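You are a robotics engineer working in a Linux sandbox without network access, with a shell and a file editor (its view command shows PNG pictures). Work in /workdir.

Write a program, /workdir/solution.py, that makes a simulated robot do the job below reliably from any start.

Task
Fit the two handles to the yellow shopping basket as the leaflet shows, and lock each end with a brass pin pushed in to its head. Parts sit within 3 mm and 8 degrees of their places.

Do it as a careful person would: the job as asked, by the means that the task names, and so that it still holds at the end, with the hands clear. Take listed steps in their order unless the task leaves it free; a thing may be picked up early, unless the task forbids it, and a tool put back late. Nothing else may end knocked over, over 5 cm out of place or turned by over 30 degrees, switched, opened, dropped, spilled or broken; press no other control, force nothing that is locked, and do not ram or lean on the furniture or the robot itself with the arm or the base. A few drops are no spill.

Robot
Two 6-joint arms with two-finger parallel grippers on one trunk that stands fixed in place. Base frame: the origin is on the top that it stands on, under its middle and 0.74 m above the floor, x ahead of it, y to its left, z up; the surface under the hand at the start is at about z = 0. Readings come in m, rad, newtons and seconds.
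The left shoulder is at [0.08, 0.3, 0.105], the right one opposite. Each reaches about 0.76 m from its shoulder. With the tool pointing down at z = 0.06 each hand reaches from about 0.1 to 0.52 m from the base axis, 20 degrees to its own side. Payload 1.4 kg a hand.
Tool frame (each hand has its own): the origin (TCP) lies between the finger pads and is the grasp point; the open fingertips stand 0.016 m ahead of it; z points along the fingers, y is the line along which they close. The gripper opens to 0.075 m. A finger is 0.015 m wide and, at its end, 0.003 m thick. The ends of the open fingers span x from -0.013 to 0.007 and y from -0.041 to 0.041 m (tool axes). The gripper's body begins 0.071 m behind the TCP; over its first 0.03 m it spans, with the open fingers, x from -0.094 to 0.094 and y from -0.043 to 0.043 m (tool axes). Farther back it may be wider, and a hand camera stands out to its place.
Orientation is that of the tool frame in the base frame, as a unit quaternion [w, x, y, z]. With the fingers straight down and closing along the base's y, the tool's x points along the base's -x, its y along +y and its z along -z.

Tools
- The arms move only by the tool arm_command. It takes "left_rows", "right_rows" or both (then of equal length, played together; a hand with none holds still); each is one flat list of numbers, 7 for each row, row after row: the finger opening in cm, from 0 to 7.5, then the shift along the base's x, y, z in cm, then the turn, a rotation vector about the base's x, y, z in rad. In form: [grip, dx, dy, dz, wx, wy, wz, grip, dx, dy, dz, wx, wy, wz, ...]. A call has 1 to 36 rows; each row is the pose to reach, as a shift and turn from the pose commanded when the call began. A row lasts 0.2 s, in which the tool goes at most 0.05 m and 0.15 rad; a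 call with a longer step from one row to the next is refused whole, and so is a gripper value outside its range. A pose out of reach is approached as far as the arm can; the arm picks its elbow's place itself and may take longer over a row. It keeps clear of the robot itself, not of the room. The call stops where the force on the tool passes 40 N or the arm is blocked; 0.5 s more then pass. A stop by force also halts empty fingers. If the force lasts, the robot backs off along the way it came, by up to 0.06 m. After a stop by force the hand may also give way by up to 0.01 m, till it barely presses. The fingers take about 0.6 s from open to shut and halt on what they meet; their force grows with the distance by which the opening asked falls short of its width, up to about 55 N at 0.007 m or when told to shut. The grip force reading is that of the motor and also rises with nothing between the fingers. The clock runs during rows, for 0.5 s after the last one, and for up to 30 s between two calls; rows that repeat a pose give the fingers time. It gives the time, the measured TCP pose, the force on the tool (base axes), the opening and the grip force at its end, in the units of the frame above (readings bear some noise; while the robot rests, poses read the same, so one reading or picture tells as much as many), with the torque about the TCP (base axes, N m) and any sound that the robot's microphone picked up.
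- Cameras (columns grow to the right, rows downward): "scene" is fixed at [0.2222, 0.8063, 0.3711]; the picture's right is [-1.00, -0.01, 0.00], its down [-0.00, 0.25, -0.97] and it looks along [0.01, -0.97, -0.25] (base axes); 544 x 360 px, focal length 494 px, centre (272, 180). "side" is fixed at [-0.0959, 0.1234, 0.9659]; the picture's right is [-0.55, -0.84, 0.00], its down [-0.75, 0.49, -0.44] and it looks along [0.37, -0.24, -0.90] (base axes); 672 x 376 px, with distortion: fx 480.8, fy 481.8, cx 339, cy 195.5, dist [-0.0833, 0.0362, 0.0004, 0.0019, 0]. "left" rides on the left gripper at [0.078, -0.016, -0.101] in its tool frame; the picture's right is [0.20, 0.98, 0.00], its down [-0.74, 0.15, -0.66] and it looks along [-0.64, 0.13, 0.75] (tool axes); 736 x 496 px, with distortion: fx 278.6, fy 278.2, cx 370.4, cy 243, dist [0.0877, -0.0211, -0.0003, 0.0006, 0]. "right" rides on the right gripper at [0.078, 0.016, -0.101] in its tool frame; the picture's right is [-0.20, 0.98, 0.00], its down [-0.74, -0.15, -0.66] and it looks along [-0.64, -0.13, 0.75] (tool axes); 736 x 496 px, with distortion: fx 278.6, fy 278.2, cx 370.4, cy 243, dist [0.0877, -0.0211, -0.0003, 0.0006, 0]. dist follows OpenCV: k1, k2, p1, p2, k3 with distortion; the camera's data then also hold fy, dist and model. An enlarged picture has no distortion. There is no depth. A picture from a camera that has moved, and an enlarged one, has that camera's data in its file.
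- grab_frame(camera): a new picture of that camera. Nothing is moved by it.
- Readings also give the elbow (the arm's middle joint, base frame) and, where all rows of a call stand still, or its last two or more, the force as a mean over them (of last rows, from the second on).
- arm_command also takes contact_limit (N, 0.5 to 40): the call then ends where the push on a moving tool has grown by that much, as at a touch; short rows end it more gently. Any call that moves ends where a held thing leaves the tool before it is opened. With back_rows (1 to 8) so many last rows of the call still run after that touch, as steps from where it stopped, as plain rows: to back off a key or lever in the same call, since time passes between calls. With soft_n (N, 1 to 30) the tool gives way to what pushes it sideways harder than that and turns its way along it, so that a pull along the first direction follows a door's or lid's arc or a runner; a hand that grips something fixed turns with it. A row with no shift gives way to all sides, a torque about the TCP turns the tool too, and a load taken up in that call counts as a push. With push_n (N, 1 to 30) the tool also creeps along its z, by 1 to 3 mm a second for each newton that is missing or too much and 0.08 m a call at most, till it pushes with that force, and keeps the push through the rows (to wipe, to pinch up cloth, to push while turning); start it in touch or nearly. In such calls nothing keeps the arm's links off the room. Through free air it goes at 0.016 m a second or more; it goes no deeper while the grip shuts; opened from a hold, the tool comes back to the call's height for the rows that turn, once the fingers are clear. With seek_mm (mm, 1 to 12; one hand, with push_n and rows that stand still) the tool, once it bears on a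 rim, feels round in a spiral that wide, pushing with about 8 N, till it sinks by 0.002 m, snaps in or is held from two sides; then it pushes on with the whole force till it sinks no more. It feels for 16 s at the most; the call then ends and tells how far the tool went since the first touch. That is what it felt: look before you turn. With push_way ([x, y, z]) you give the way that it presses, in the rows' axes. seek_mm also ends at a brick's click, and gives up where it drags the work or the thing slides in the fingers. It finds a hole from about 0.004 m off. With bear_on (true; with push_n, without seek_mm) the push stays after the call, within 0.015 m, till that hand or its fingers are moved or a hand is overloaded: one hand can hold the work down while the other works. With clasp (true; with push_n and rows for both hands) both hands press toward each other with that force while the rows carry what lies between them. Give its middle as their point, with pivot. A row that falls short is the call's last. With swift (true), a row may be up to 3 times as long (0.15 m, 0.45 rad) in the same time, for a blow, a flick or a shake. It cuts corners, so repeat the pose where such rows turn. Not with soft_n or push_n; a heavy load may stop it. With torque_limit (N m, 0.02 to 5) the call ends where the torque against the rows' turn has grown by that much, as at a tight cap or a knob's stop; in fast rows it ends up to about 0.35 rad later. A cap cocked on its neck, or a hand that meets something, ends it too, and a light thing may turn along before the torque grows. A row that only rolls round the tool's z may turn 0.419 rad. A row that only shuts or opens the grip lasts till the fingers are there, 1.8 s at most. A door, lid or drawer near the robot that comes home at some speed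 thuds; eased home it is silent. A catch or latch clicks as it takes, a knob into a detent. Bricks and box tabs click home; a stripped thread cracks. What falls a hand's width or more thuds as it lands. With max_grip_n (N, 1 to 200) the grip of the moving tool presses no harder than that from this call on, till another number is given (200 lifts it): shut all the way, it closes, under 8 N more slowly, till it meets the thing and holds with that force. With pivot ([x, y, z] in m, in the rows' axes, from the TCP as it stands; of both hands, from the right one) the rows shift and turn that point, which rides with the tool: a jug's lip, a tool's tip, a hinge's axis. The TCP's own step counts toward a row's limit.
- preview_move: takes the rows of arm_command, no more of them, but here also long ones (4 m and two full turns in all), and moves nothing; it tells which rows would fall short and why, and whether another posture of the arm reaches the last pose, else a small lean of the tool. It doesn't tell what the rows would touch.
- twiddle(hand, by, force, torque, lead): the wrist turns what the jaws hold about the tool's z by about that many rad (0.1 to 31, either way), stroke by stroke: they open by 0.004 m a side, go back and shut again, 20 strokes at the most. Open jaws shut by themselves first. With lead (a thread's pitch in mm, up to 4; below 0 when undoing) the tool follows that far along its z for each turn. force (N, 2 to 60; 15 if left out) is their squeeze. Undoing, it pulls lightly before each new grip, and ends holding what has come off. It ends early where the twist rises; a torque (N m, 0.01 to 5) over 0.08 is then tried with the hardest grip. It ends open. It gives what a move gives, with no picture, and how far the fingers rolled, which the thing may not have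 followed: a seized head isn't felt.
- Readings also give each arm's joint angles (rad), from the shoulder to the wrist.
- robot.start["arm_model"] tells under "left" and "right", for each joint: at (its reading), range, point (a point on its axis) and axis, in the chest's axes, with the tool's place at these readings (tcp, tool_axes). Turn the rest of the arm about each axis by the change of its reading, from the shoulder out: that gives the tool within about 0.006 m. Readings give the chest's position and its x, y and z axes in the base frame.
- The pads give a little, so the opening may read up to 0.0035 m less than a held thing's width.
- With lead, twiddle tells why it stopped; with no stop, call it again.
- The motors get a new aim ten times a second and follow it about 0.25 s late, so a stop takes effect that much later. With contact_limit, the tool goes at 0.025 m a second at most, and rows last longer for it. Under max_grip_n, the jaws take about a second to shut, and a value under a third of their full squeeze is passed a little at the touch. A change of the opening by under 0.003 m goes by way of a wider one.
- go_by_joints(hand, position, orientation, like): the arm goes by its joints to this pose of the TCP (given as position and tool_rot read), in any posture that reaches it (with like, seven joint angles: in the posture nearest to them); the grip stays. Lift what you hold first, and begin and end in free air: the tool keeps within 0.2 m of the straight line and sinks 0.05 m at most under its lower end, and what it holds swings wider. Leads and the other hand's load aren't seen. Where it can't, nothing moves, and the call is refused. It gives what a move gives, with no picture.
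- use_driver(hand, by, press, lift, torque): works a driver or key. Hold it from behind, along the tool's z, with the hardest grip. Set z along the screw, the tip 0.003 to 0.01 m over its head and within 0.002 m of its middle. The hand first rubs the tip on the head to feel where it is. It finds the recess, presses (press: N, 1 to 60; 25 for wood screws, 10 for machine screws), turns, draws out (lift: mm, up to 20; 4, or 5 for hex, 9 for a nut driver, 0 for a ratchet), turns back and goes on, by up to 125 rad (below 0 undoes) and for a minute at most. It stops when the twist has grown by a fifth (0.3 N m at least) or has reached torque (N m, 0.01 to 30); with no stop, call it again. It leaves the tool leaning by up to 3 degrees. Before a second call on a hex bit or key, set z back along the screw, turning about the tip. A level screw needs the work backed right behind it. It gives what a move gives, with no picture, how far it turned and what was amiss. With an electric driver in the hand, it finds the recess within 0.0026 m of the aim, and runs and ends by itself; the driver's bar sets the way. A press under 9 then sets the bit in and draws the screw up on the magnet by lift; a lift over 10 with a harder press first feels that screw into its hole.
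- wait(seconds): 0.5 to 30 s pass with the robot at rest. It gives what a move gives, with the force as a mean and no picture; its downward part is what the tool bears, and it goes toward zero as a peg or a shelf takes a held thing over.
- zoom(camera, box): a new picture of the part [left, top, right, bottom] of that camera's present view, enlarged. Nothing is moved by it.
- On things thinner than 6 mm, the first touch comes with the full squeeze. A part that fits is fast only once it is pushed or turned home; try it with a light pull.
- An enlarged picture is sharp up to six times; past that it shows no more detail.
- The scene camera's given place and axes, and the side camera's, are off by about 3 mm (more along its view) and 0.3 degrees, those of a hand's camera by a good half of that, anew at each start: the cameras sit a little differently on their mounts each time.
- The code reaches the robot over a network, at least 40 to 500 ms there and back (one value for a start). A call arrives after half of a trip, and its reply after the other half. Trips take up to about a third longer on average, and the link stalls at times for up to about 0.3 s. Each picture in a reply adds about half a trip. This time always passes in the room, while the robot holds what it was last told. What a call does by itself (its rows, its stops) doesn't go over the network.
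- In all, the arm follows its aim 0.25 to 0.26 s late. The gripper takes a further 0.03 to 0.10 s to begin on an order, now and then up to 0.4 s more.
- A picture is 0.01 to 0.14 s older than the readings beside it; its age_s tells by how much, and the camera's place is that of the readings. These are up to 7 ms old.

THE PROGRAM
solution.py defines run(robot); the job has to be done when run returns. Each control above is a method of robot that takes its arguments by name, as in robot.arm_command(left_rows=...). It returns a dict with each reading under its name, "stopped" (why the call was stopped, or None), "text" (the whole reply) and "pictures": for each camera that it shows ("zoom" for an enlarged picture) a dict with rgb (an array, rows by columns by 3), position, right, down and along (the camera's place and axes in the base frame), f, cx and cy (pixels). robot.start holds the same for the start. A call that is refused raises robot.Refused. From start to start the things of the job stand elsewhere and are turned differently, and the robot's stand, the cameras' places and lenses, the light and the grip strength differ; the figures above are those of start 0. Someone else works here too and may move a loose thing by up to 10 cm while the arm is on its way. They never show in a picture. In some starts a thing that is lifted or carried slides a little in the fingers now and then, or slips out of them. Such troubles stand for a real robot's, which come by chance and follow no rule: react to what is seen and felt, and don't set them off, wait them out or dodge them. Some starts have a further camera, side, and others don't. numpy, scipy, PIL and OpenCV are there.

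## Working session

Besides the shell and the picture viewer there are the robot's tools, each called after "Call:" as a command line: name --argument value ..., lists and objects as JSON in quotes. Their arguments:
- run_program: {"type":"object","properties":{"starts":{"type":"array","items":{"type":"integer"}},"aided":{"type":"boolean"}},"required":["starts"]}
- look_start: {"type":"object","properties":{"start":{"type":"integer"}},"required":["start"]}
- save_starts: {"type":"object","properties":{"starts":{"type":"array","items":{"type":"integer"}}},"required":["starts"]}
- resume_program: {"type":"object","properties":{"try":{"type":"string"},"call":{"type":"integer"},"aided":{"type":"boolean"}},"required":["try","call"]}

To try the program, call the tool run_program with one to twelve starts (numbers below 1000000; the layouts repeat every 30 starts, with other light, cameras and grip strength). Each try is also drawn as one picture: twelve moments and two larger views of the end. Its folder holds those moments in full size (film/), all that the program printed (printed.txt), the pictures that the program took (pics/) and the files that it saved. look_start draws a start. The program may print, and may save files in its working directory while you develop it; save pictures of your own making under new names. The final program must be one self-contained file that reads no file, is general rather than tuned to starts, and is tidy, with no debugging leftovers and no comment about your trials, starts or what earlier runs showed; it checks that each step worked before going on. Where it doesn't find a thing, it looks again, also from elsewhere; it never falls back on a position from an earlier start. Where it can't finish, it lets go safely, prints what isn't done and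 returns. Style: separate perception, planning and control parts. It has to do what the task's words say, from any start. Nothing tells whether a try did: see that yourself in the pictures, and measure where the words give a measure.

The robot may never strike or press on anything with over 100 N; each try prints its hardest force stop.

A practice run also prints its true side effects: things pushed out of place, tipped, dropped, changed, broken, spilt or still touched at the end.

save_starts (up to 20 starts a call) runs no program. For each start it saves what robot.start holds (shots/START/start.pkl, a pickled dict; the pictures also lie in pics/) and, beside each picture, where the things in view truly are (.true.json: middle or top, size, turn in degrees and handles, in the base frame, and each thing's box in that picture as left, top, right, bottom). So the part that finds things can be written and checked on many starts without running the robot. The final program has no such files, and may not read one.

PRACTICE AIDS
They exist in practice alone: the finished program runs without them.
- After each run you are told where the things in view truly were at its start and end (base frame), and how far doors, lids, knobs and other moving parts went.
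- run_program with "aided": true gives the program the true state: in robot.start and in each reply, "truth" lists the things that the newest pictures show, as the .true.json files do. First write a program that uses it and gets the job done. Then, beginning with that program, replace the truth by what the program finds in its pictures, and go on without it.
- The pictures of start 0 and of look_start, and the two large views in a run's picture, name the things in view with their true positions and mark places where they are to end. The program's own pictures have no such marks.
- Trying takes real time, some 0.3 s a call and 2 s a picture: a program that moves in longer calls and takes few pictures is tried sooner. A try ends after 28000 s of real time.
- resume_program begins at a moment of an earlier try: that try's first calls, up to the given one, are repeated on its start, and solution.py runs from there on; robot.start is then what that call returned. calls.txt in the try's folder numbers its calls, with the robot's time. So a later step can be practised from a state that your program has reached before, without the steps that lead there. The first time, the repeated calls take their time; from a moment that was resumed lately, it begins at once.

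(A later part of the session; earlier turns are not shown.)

View /workdir/tmp/a.png

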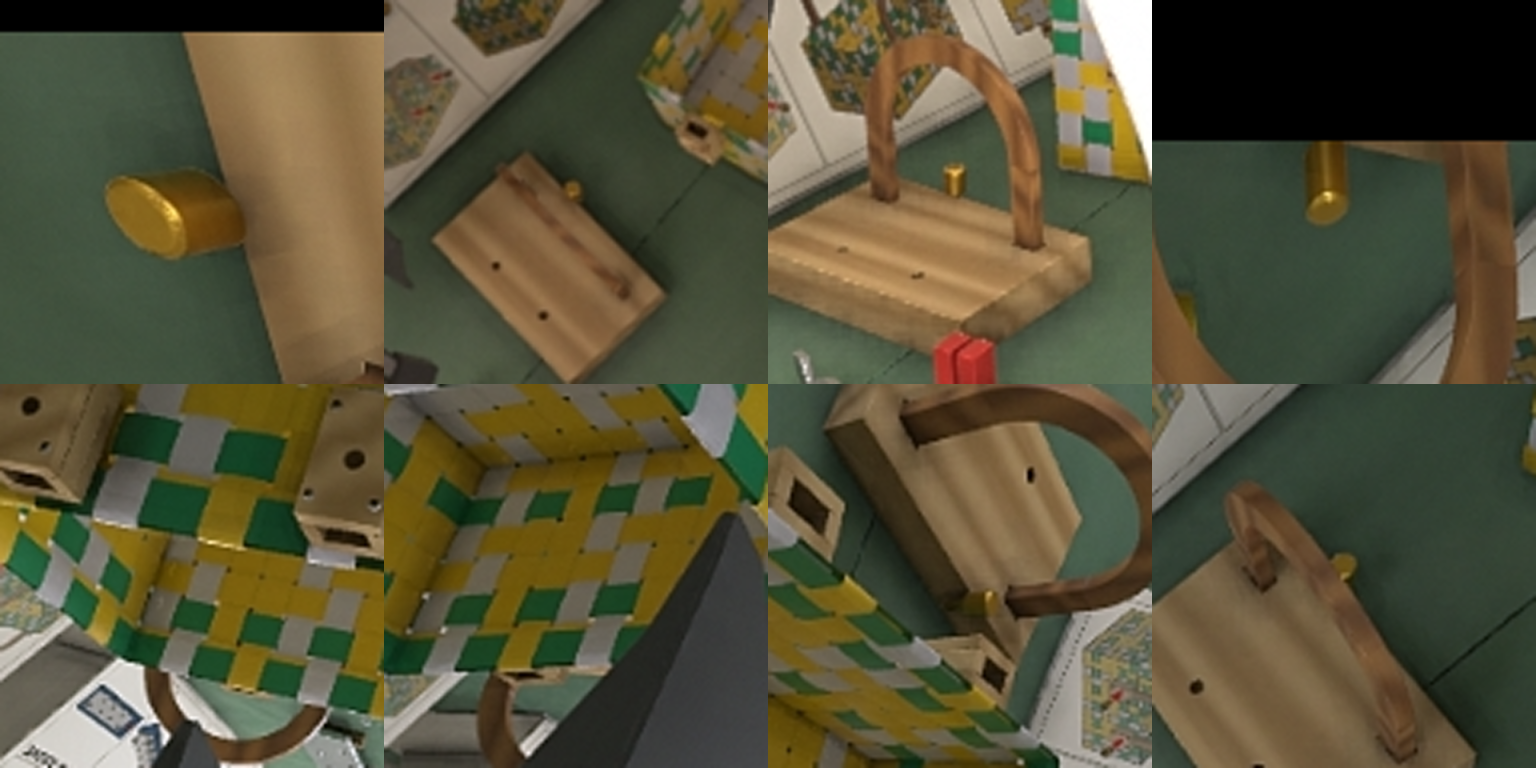

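```bash
cd /workdir && cat src/30_picture.py; cat src/52_paths.py
```

```text
# =============================================================================
# Perception: pictures
# =============================================================================

class Picture:
    """One picture with its lens and the pose of its camera in base axes."""

    def __init__(self, data, balance=1.0):
        self.rgb = np.asarray(data["rgb"], np.float32) * np.float32(balance)
        self.height, self.width = self.rgb.shape[:2]
        self.focal = np.array([data["f"], data.get("fy", data["f"])], float)
        self.centre = np.array([data["cx"], data["cy"]], float) - 0.5
        self.dist = np.array(data.get("dist", np.zeros(5)), float)
        axes = np.column_stack([data["right"], data["down"], data["along"]])
        self.camera = pose(data["position"], Rotation.from_matrix(axes).as_matrix())
        self.free = np.ones((self.height, self.width), np.float32)
        self.hiding = []

    @property
    def eye(self):
        return self.camera[:3, 3]

    def project(self, points):
        """The pixels of points given in the camera's axes."""
        depth = points[..., 2]
        x, y = (points[..., i] / np.maximum(depth, 1e-3) for i in (0, 1))
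        k1, k2, p1, p2, k3 = self.dist
        r2 = x * x + y * y
        gain = 1 + r2 * (k1 + r2 * (k2 + r2 * k3))
        bent = np.stack([x * gain + 2 * p1 * x * y + p2 * (r2 + 2 * x * x),
                         y * gain + p1 * (r2 + 2 * y * y) + 2 * p2 * x * y], -1)
        bent[(r2 > 3.0) | (depth < 0.01)] = -50.0
        return bent * self.focal + self.centre

    def pixels(self, points):
        """The pixels of points given in base axes."""
        return self.project((np.asarray(points) - self.eye) @ self.camera[:3, :3])

    def on_level(self, pixels, height):
        """Where the rays of the pixels (N, 2) meet a level plane; far away if they don't."""
        lens = np.array([[self.focal[0], 0, self.centre[0]], [0, self.focal[1], self.centre[1]], [0, 0, 1]])
        flat = cv2.undistortPoints(np.array(pixels, float).reshape(-1, 1, 2), lens, self.dist)[:, 0]
        rays = np.c_[flat, np.ones(len(flat))] @ self.camera[:3, :3].T
        return self.eye + rays * (height - self.eye[2]) / np.minimum(rays[:, 2:], -1e-3)

    def shows(self, pixels):
        """Which pixels lie in the picture and are not covered."""
        return sample(self.free, pixels, cv2.BORDER_CONSTANT) > 0.99

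    def sees(self, points):
        """Which points show in the picture and lie behind none of its boxes."""
        seen = self.shows(self.pixels(points))
        for box in self.hiding:
            seen[seen] = ~box.hides(self.eye, points[seen])
        return seen

    def colours(self, points):
        return sample(self.rgb, self.pixels(points))

    def among(self, boxes):
        """The same picture, in which the boxes hide what lies behind them."""
        rest = copy.copy(self)
        rest.hiding = boxes
        return rest

    def without(self, boxes, margin=0.01):
        """The same picture with the boxes covered."""
        rest = copy.copy(self)
        rest.cover([box.corners() for box in boxes], margin)
        return rest

    def cover(self, pieces, margin):
        """Marks the pixels of convex pieces (corners in base axes) as covered, with a margin in radians."""
        covered = np.zeros(self.free.shape, np.uint8)
        blend = np.linspace(0, 1, 7)[:, None, None, None]
        for piece in pieces:
            points = carry(inverse(self.camera), (blend * piece[:, None] + (1 - blend) * piece).reshape(-1, 3))
            points = points[(length(points[:, :2]) < 1.7 * points[:, 2]) & (points[:, 2] > 0.01)]
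            if len(points) > 2:
                cv2.fillConvexPoly(covered, cv2.convexHull(np.round(self.project(points)).astype(np.int32)), 1)
        self.free = self.free * (cv2.distanceTransform(1 - covered, cv2.DIST_L2, 3) > margin * self.focal[0])


def sample(image, pixels, border=cv2.BORDER_REPLICATE):
    """The image's values at pixels of any array shape."""
    flat = np.asarray(pixels, np.float32).reshape(-1, 2)
    grid = np.zeros((len(flat) // 1024 + 1, 1024, 2), np.float32)
    grid.reshape(-1, 2)[:len(flat)] = flat
    values = cv2.remap(image, grid, None, cv2.INTER_LINEAR, borderMode=border)
    return values.reshape(-1, *image.shape[2:])[:len(flat)].reshape(*np.shape(pixels)[:-1], *image.shape[2:])


def white_balance(rgb):
    """Gains that make the gripper's body, at the foot of a hand's picture, neutral grey."""
    height, width = rgb.shape[:2]
    grey = np.asarray(rgb[int(0.82 * height):int(0.94 * height), int(0.42 * width):int(0.55 * width)], float).mean((0, 1))
    return np.clip(grey[1] / grey, 0.8, 1.25)


def tint(rgb):
    """Redness and blueness; shade hardly changes them."""
    logs = np.log(np.asarray(rgb, np.float32) + 14)
    return logs[..., [0, 2]] - logs[..., 1:2]


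def ramp(values, none, full):
    return np.clip((values - none) / (full - none), 0, 1)


def handle_colour(rgb):
    red, blue = np.moveaxis(tint(rgb), -1, 0)
    return ramp(red + 0.12 * blue, 0.15, 0.23) * ramp(red, 0.56, 0.48) * ramp(blue + red, -0.42, -0.3)


def brass_colour(rgb):
    red, blue = np.moveaxis(tint(rgb), -1, 0)
    return ramp(blue + 1.2 * np.abs(red - 0.02), -0.2, -0.36) * ramp(red, -0.12, -0.04)


def deep_brass_colour(rgb):
    red, blue = np.moveaxis(tint(rgb), -1, 0)
    return ramp(blue, -0.48, -0.56) * ramp(np.abs(red - 0.15), 0.22, 0.17)


def wood_colour(rgb):
    red, blue = np.moveaxis(tint(rgb), -1, 0)
    return ramp(red, 0.02, 0.1) * ramp(red, 0.48, 0.4) * ramp(np.abs(blue + 0.36), 0.22, 0.15)


def table_colour(rgb):
    red, blue = np.moveaxis(tint(rgb), -1, 0)
    return ramp(np.hypot(red + 0.21, blue + 0.19), 0.17, 0.11)


# =============================================================================
# Perception: fitting a model's edges to pictures
# =============================================================================

@dataclass
class Matches:
    """Model points, each with the line in the picture on which it was found."""
    picture: Picture
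    points: np.ndarray
    pixels: np.ndarray
    normals: np.ndarray
    tolerance: float = 1.0
    tried: int = 0

    def misses(self, frame):
        """Distances from the lines, in units of the tolerance."""
        return np.sum((self.picture.pixels(carry(frame, self.points)) - self.pixels) * self.normals, -1) / self.tolerance


@dataclass
class Fit:
    """A pose in base axes, how well its six parts are known, and how well the model agreed."""
    frame: np.ndarray
    information: np.ndarray = field(default_factory=lambda: np.zeros((6, 6)))
    likeness: float = 0.0
    edges: int = 0


def edge_normals(picture, frame, points, tangents, outward):
    """Pixels of edge points, the edges' normals in the picture, and pixels per metre across them."""
    pixels, along, across = (picture.pixels(carry(frame, points + 1e-4 * step)) for step in (0, tangents, outward))
    normals = unit(along - pixels)[:, ::-1] * (1, -1)
    scale = np.sum((across - pixels) * normals, -1) / 1e-4
    return pixels, normals * np.sign(scale)[:, None], np.abs(scale)


def profiles(picture, pixels, normals, reach, stride=1.0):
    """Colours along each normal, out to so many strides, smoothed along the edge."""
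    steps = stride * np.arange(-reach, reach + 1)[None, :, None]
    line = pixels[:, None] + steps * normals[:, None]
    sideways = stride * (normals[:, ::-1] * (1, -1))[:, None]
    return sum(sample(picture.rgb, line + shift * sideways) for shift in (-1, 0, 1)) / 3


def sides(values, width):
    """Means of the values just before and just after each place of a profile."""
    total = np.cumsum(np.concatenate([0 * values[:, :1], values], 1), 1)
    count = values.shape[1]
    before = total[:, width:count - width] - total[:, :count - 2 * width]
    after = total[:, 2 * width + 1:] - total[:, width + 1:count - width + 1]
    return before / width, after / width


def halfway(colours, index, span=2):
    """Where between samples the colour has gone half the way from one side to the other."""
    window = np.take_along_axis(colours, (index[:, None] + np.arange(-span, span + 1))[..., None], 1)
    change = window[:, -1] - window[:, 0]
    share = np.einsum("nkc,nc->nk", window - window[:, :1], change) / np.maximum(np.sum(change ** 2, -1), 1)[:, None]
    return index + span - (np.clip(share, 0, 1).sum(1) - 0.5)


def solve_pose(frame, matches, guess, spread):
    """The pose that puts the model points on their lines; it leans on the guess by the six spreads."""
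    prior = np.diag(1 / np.square(spread)) if np.ndim(spread) == 1 else np.linalg.inv(spread)
    for _ in range(4):
        misses = np.concatenate([m.misses(frame) for m in matches])
        slopes = np.column_stack([np.concatenate([m.misses(frame @ nudge(1e-5 * step)) for m in matches]) - misses
                                  for step in np.eye(6)]) / 1e-5
        weights = 1 / (1 + misses ** 2) ** 2
        information = slopes.T @ (slopes * weights[:, None]) + prior
        frame = frame @ nudge(-np.linalg.solve(information, slopes.T @ (weights * misses) + prior @ six(inverse(guess) @ frame)))
    return frame, information


def match_outline(model, picture, frame, reach):
    """Looks, within the reach (m) of each point of the model's outline, for where its colour ends."""
    points, tangents, outward = model.outline(carry(inverse(frame), picture.eye))
    pixels, normals, _ = edge_normals(picture, frame, points, tangents, outward)
    use = picture.sees(carry(frame, points))
    points, pixels, normals = points[use], pixels[use], normals[use]
    if not use.any():
        return Matches(picture, points, pixels, normals)
    scale = picture.focal[0] / np.median(length(carry(frame, points) - picture.eye))
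    stride = max(1.0, reach * scale / 12, 0.2 * MM * scale)
    far = int(np.ceil(max(reach * scale / stride, 2)))
    colours = profiles(picture, pixels, normals, far + 3, stride)
    inside, outside = sides(model.colour(colours), 3)
    before, after = sides(np.log(colours[:, 1:-1] + 14), 2)
    sharp = np.minimum(length(after - before), 0.6)
    score = (inside - 0.8 * outside) * (0.2 + sharp) * (1 - 0.3 * (np.arange(-far, far + 1) / far) ** 2)
    places = pixels + normals * stride * (halfway(colours, score.argmax(1) + 3) - far - 3)[:, None]
    found = (score.max(1) > 0.12) & picture.shows(places)
    return Matches(picture, points[found], places[found], normals[found],
                   max(0.6, 0.25 * MM * scale, 0.4 * reach * scale), int(use.sum()))


def fit_outline(model, pictures, guess, spread, reaches, start=None):
    """Fits a model of one colour to pictures, with ever shorter reach."""
    frame = guess if start is None else start
    for reach in reaches:
        found = [match_outline(model, picture, frame, reach) for picture in pictures]
        if sum(len(m.points) for m in found) < 8:
            return Fit(guess)
        frame, information = solve_pose(frame, found, guess, spread)
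    edges = sum(int(np.sum(np.abs(m.misses(frame)) < 1.5)) for m in found)
    return Fit(frame, information, edges / sum(m.tried for m in found), edges)

# =============================================================================
# Planning: room to move
# =============================================================================

PLENTY, GUIDED = 22 * MM, 7 * MM
JOINT_LEVERS = np.array([0.35, 0.35, 0.3, 0.22, 0.16, 0.11])


@dataclass
class Box:
    """An obstacle, its edges rounded. Slack is credited to the distance from one that the hand's camera has in sight."""
    frame: np.ndarray
    half: np.ndarray
    rounding: float = 0.0
    slack: float = 0.0

    def bounds(self):
        return self.frame[:3, 3], np.abs(self.frame[:3, :3]) @ self.half

    def distance(self, points):
        beyond = np.abs((points - self.frame[:3, 3]) @ self.frame[:3, :3]) - (self.half - self.rounding)
        return length(np.maximum(beyond, 0)) + np.minimum(beyond.max(-1), 0) + (self.slack - self.rounding)

    def corners(self):
        return carry(self.frame, CUBE * self.half)

    def hides(self, eye, points):
        """Which of the points lie behind the box for an eye at that place."""
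        start = (eye - self.frame[:3, 3]) @ self.frame[:3, :3]
        sight = (points - self.frame[:3, 3]) @ self.frame[:3, :3] - start + 1e-9
        first, second = (-self.half - start) / sight, (self.half - start) / sight
        enter, leave = np.minimum(first, second).max(-1), np.maximum(first, second).min(-1)
        return (enter < leave) & (leave > 0) & (enter < 1)


def box_between(frame, low, high):
    low, high = np.array(low, float), np.array(high, float)
    return Box(frame @ pose((low + high) / 2), np.abs(high - low) / 2)


def box_along(start, end, half_width):
    start, end = np.array(start, float), np.array(end, float)
    along = unit(end - start)
    across = unit(np.cross(along, EX if abs(along[0]) < 0.9 else EY))
    return Box(pose((start + end) / 2, np.c_[along, across, np.cross(along, across)]),
               np.array([length(end - start) / 2, half_width, half_width]))


def rounded(box, radius):
    """The box, grown by the radius on all sides."""
    return Box(box.frame, box.half + radius, radius)


def capsule(start, end, radius):
    return rounded(box_along(start, end, 0), radius)


def basket_boxes(frame):
    x, y = BASKET_HALF + 2.5 * MM
    walls = [((-x, side * y, 0), (x, side * (y - 5 * MM), BASKET_HEIGHT)) for side in (-1, 1)]
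    walls += [((side * x, -y, 0), (side * (x - 5 * MM), y, BASKET_HEIGHT)) for side in (-1, 1)]
    return [box_between(frame, *ends) for ends in [*walls, *socket_boxes()]]


def basket_hull(frame):
    return box_between(frame, (*-BASKET_HALF - 2 * MM, 0), (*BASKET_HALF + 2 * MM, BASKET_HEIGHT))


def basket_mouth(frame):
    """The space from which a thing would fall into the basket."""
    return box_between(frame, (*-BASKET_HALF + 0.015, 0), (*BASKET_HALF - 0.015, 1))


def holder_box(frame):
    return box_between(frame, HOLDER_SIZE * (-0.5, -0.5, 0), HOLDER_SIZE * (0.5, 0.5, 1))


def wall_box(y):
    return box_between(np.eye(4), (-0.3, y - 0.3, 0), (0.9, y, 0.8))


def leaflet_boxes(frame):
    """The leaning board and the stand behind it; the frame is at the middle of its foot, x pointing behind it."""
    board = frame @ pose(rotation=turn(LEAFLET_LEAN * EY))
    return [box_between(board, (0, -LEAFLET_HALF, 0), (0.1, LEAFLET_HALF, LEAFLET_SLOPE)),
            box_between(frame, (0.1, -LEAFLET_HALF, 0), (0.2, LEAFLET_HALF, 0.18))]


def handle_boxes(frame):
    angles = np.linspace(0, np.pi, 7)
    line = np.r_[[SOCKET_X * EX], np.c_[SOCKET_X * np.cos(angles), 0 * angles, ARCH_Z + SOCKET_X * np.sin(angles)], [-SOCKET_X * EX]]
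    return [Box(frame @ pose((a + b) / 2, np.c_[unit(b - a), EY, np.cross(unit(b - a), EY)]),
                np.array([length(b - a) / 2 + MM, HANDLE_THICKNESS / 2, LEG_WIDTH / 2 + MM])) for a, b in zip(line, line[1:])]


def pin_boxes(frame):
    return [box_between(frame, (-HEAD_HALF, -HEAD_RADIUS, -HEAD_RADIUS), (PIN_TIP, HEAD_RADIUS, HEAD_RADIUS))]


# The arms' feet and the post between them; then the upper arm, in its own axes.
ROBOT_BOXES = [*(rounded(box_between(pose(arm_base(side)), (-0.021, -0.092, 0), (0.021, 0.092, 0.047)), 0.017) for side in (-1, 1)),
               *(capsule(arm_base(side), arm_base(side) + 0.105 * EZ, 0.045) for side in (-1, 1)),
               capsule((0, 0, 0), (0, 0, 0.033), 0.054), capsule((0, 0, 0), (0, 0, 0.082), 0.037),
               capsule((0, 0, 0.1), (-0.173, 0, 0.55), 0.023)]
UPPER_ARM_BOXES = [capsule((0, 0, 0), (0, 0, 0.03), 0.048), capsule((0, 0, 0), (0, 0, UPPER_ARM), 0.037)]


def arm_boxes(side, joints, gap):
    """A resting arm as an obstacle for the other one."""
    frames = link_frames(side, joints)
    shoulder, elbow, wrist, hand = (frames[index][:3, 3] for index in (1, 2, 3, 4))
    wide = max(0.045, gap / 2 + 0.027)
    tool = frames[-1]
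    return [capsule(shoulder, elbow, 0.044), box_along(carry(frames[2], (0, 0, 0.05)), wrist, 0.038),
            box_between(frames[3], (-0.035, -0.036, -0.105), (0.1, 0.036, 0.035)),
            box_along(hand, carry(tool, (-0.044, 0, -0.08)), 0.032),
            box_between(tool, (-0.095, -wide, -0.12), (0.008, wide, -0.03)),
            box_between(tool, (-0.052, -gap / 2 - 0.017, -0.03), (0.006, gap / 2 + 0.017, 0.016)),
            box_along(carry(tool, (0, 0, -0.11)), carry(tool, (0.105, -0.02 * side, -0.11)), 0.018)]


def clearance(balls, obstacles, room):
    """Lowers each entry of room to the distance of that set of balls (N, M, 4) from the obstacles."""
    if not balls.size:
        return room
    centres, radii = balls[..., :3], balls[..., 3]
    low, high = (centres - radii[..., None]).min(1), (centres + radii[..., None]).max(1)
    for obstacle in obstacles:
        middle, span = obstacle.bounds()
        rows = np.flatnonzero((np.maximum(low - middle, middle - high) - span).max(1) < room)
        if len(rows):
            near = (np.abs(centres[rows] - middle) - span).max(-1) - radii[rows] < room[rows, None]
            index, columns = np.nonzero(near)
            rows = rows[index]
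            np.minimum.at(room, rows, obstacle.distance(centres[rows, columns]) - radii[rows, columns])
    return room


@dataclass
class Space:
    """What one arm has to keep clear of, with its opening, the balls of what it carries and where that may not go."""
    side: float
    obstacles: list
    other_arm: list
    gap: float
    load: np.ndarray = field(default_factory=lambda: np.zeros((0, 4)))
    offsets: np.ndarray = field(default_factory=lambda: np.zeros(6))
    barred: list = field(default_factory=list)

    def joints(self, tools):
        return joints_for(self.side, tools)

    def room(self, joints, enough=0.03, near_tips=0.0):
        """The distance to the nearest obstacle for each set of joint angles, up to enough.

        Fingertips and what they hold are guided by sight, so near_tips is credited to them.
        """
        shape = np.shape(joints)[:-1]
        joints = np.reshape(joints, (-1, 6))
        result = np.full(len(joints), -1.0)
        valid = np.flatnonzero(joint_room(joints - self.offsets) > 0)
        for chunk in np.array_split(valid, len(valid) // 300 + 1) if len(valid) else ():
            result[chunk] = self._room(joints[chunk], enough, near_tips)
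        return result.reshape(shape)

    def _room(self, joints, enough, near_tips):
        """The wrist also keeps ahead of the arm's upright axis, past which the arm would swing round."""
        frames = link_frames(self.side, joints)
        hand = hand_balls(self.side, self.gap)
        guided = np.r_[np.clip(1.3 - length(hand[:, [0, 2]]) / 0.06, 0, 1), np.ones(len(self.load))]
        balls = placed(frames[-1], np.r_[hand, self.load])
        room = np.minimum(enough, (balls[..., 2] - balls[..., 3] + 0.03 * guided * (near_tips > 0)).min(1))
        room = np.minimum(room, np.sum((frames[4] - frames[0])[:, :3, 3] * frames[0][:, :3, 0], -1) - 0.02)
        balls[..., 3] -= near_tips * guided
        upper, fore, wrist = (placed(frames[index], balls) for index, balls in LINK_BALLS.items())
        links = np.concatenate([upper[:, 2:], fore, wrist], 1)
        room = clearance(balls, self.obstacles + self.other_arm, room)
        room = clearance(placed(frames[-1], hand_balls(self.side, OPEN)), self.other_arm, room)
        room = clearance(links, self.obstacles + self.other_arm, np.minimum(room, (links[..., 2] - links[..., 3]).min(1)))
        room = clearance(balls[:, len(hand):], ROBOT_BOXES + self.barred, room)
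        return self._body_room(joints - self.offsets, room)

    def _body_room(self, readings, room):
        """The robot guards its own body by the joints' readings, and as if the fingers were always open."""
        frames = link_frames(self.side, readings)
        hand = hand_balls(self.side, OPEN, palm=False)
        hand[:, 3] = np.maximum(hand[:, 3] - 3 * MM, 0)
        balls = [placed(frames[-1], hand), placed(frames[2], LINK_BALLS[2]), placed(frames[3], LINK_BALLS[3])]
        room = clearance(np.concatenate(balls, 1), ROBOT_BOXES, room)
        return clearance(placed(inverse(frames[1]) @ frames[-1], hand), UPPER_ARM_BOXES, room)

    def load_room(self, balls):
        return clearance(balls, self.obstacles + self.other_arm + ROBOT_BOXES, np.full(len(balls), PLENTY)).min()

    def least_room(self, ways, room=None):
        """For each way, a row of tool poses with guided fingertips, the least room on it; no more than the room given."""
        joints = self.joints(ways)
        room = np.minimum(PLENTY if room is None else room, 0.14 * joint_room(joints - self.offsets).min(1) + 2 * MM)
        for column in joints.swapaxes(0, 1):
            open_ways = room > 0
            room[open_ways] = np.minimum(room[open_ways], self.room(column[open_ways], PLENTY, GUIDED))
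        return room

    def path(self, start, goal, margin, rng):
        """Corners of a free way through joint space, or None. Near a cramped end the margin shrinks."""
        ends = np.array([start, goal])
        end_rooms = self.room(ends, margin) - 1.5 * MM

        def free(joints):
            away = np.abs((joints[:, None] - ends) * JOINT_LEVERS).sum(-1)
            return (self.room(joints, margin) >= np.minimum(margin, (end_rooms + 0.05 * away).min(1))).all()

        def passable(first, second):
            way = np.linspace(first, second, int(np.abs((second - first) * JOINT_LEVERS).sum() / 0.012) + 2)
            return free(way[2::5]) and free(way)

        if passable(start, goal):
            return [start, goal]
        trees = [[(start, None)], [(goal, None)]]
        for attempt in range(600):
            grown, other = trees[attempt % 2], trees[1 - attempt % 2]
            near = start + np.clip(rng.uniform(-0.3, 1.3), 0, 1) * (goal - start)
            aim = near + rng.uniform(0.2, 1) * (rng.normal(size=6) * (0.3, 0.35, 0.35, 0.4, 0.4, 0.5) - (0, 0.2, 0.35, 0.1, 0, 0))
            aim = np.clip(aim, JOINT_LOW + 0.1, JOINT_HIGH - 0.1)
            if free(aim[None]) and link_to(grown, aim, passable) and link_to(other, aim, passable):
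                return shortened(branch(trees[0])[::-1] + branch(trees[1])[1:], passable)
        return None


def link_to(tree, aim, passable):
    for index in np.argsort([length((node - aim) * JOINT_LEVERS) for node, _ in tree])[:2]:
        if passable(tree[index][0], aim):
            tree.append((aim, index))
            return True
    return False


def branch(tree):
    """The nodes from the newest one back to the root."""
    index, nodes = len(tree) - 1, []
    while index is not None:
        node, index = tree[index]
        nodes.append(node)
    return nodes


def shortened(corners, passable):
    for index in range(len(corners) - 2, 0, -1):
        before, corner, after = corners[index - 1:index + 2]
        closer = (before + after) / 4 + corner / 2
        if passable(before, after):
            del corners[index]
        elif passable(before, closer) and passable(closer, after):
            corners[index] = closer
    return corners


def between(start, end, count):
    """Poses on the straight line from one pose to another, both included."""
    spin = rotvec(end @ inverse(start))
    return np.array([pose(start[:3, 3] + share * (end[:3, 3] - start[:3, 3]), turn(share * spin) @ start[:3, :3])
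                     for share in np.linspace(0, 1, count + 1)])
```

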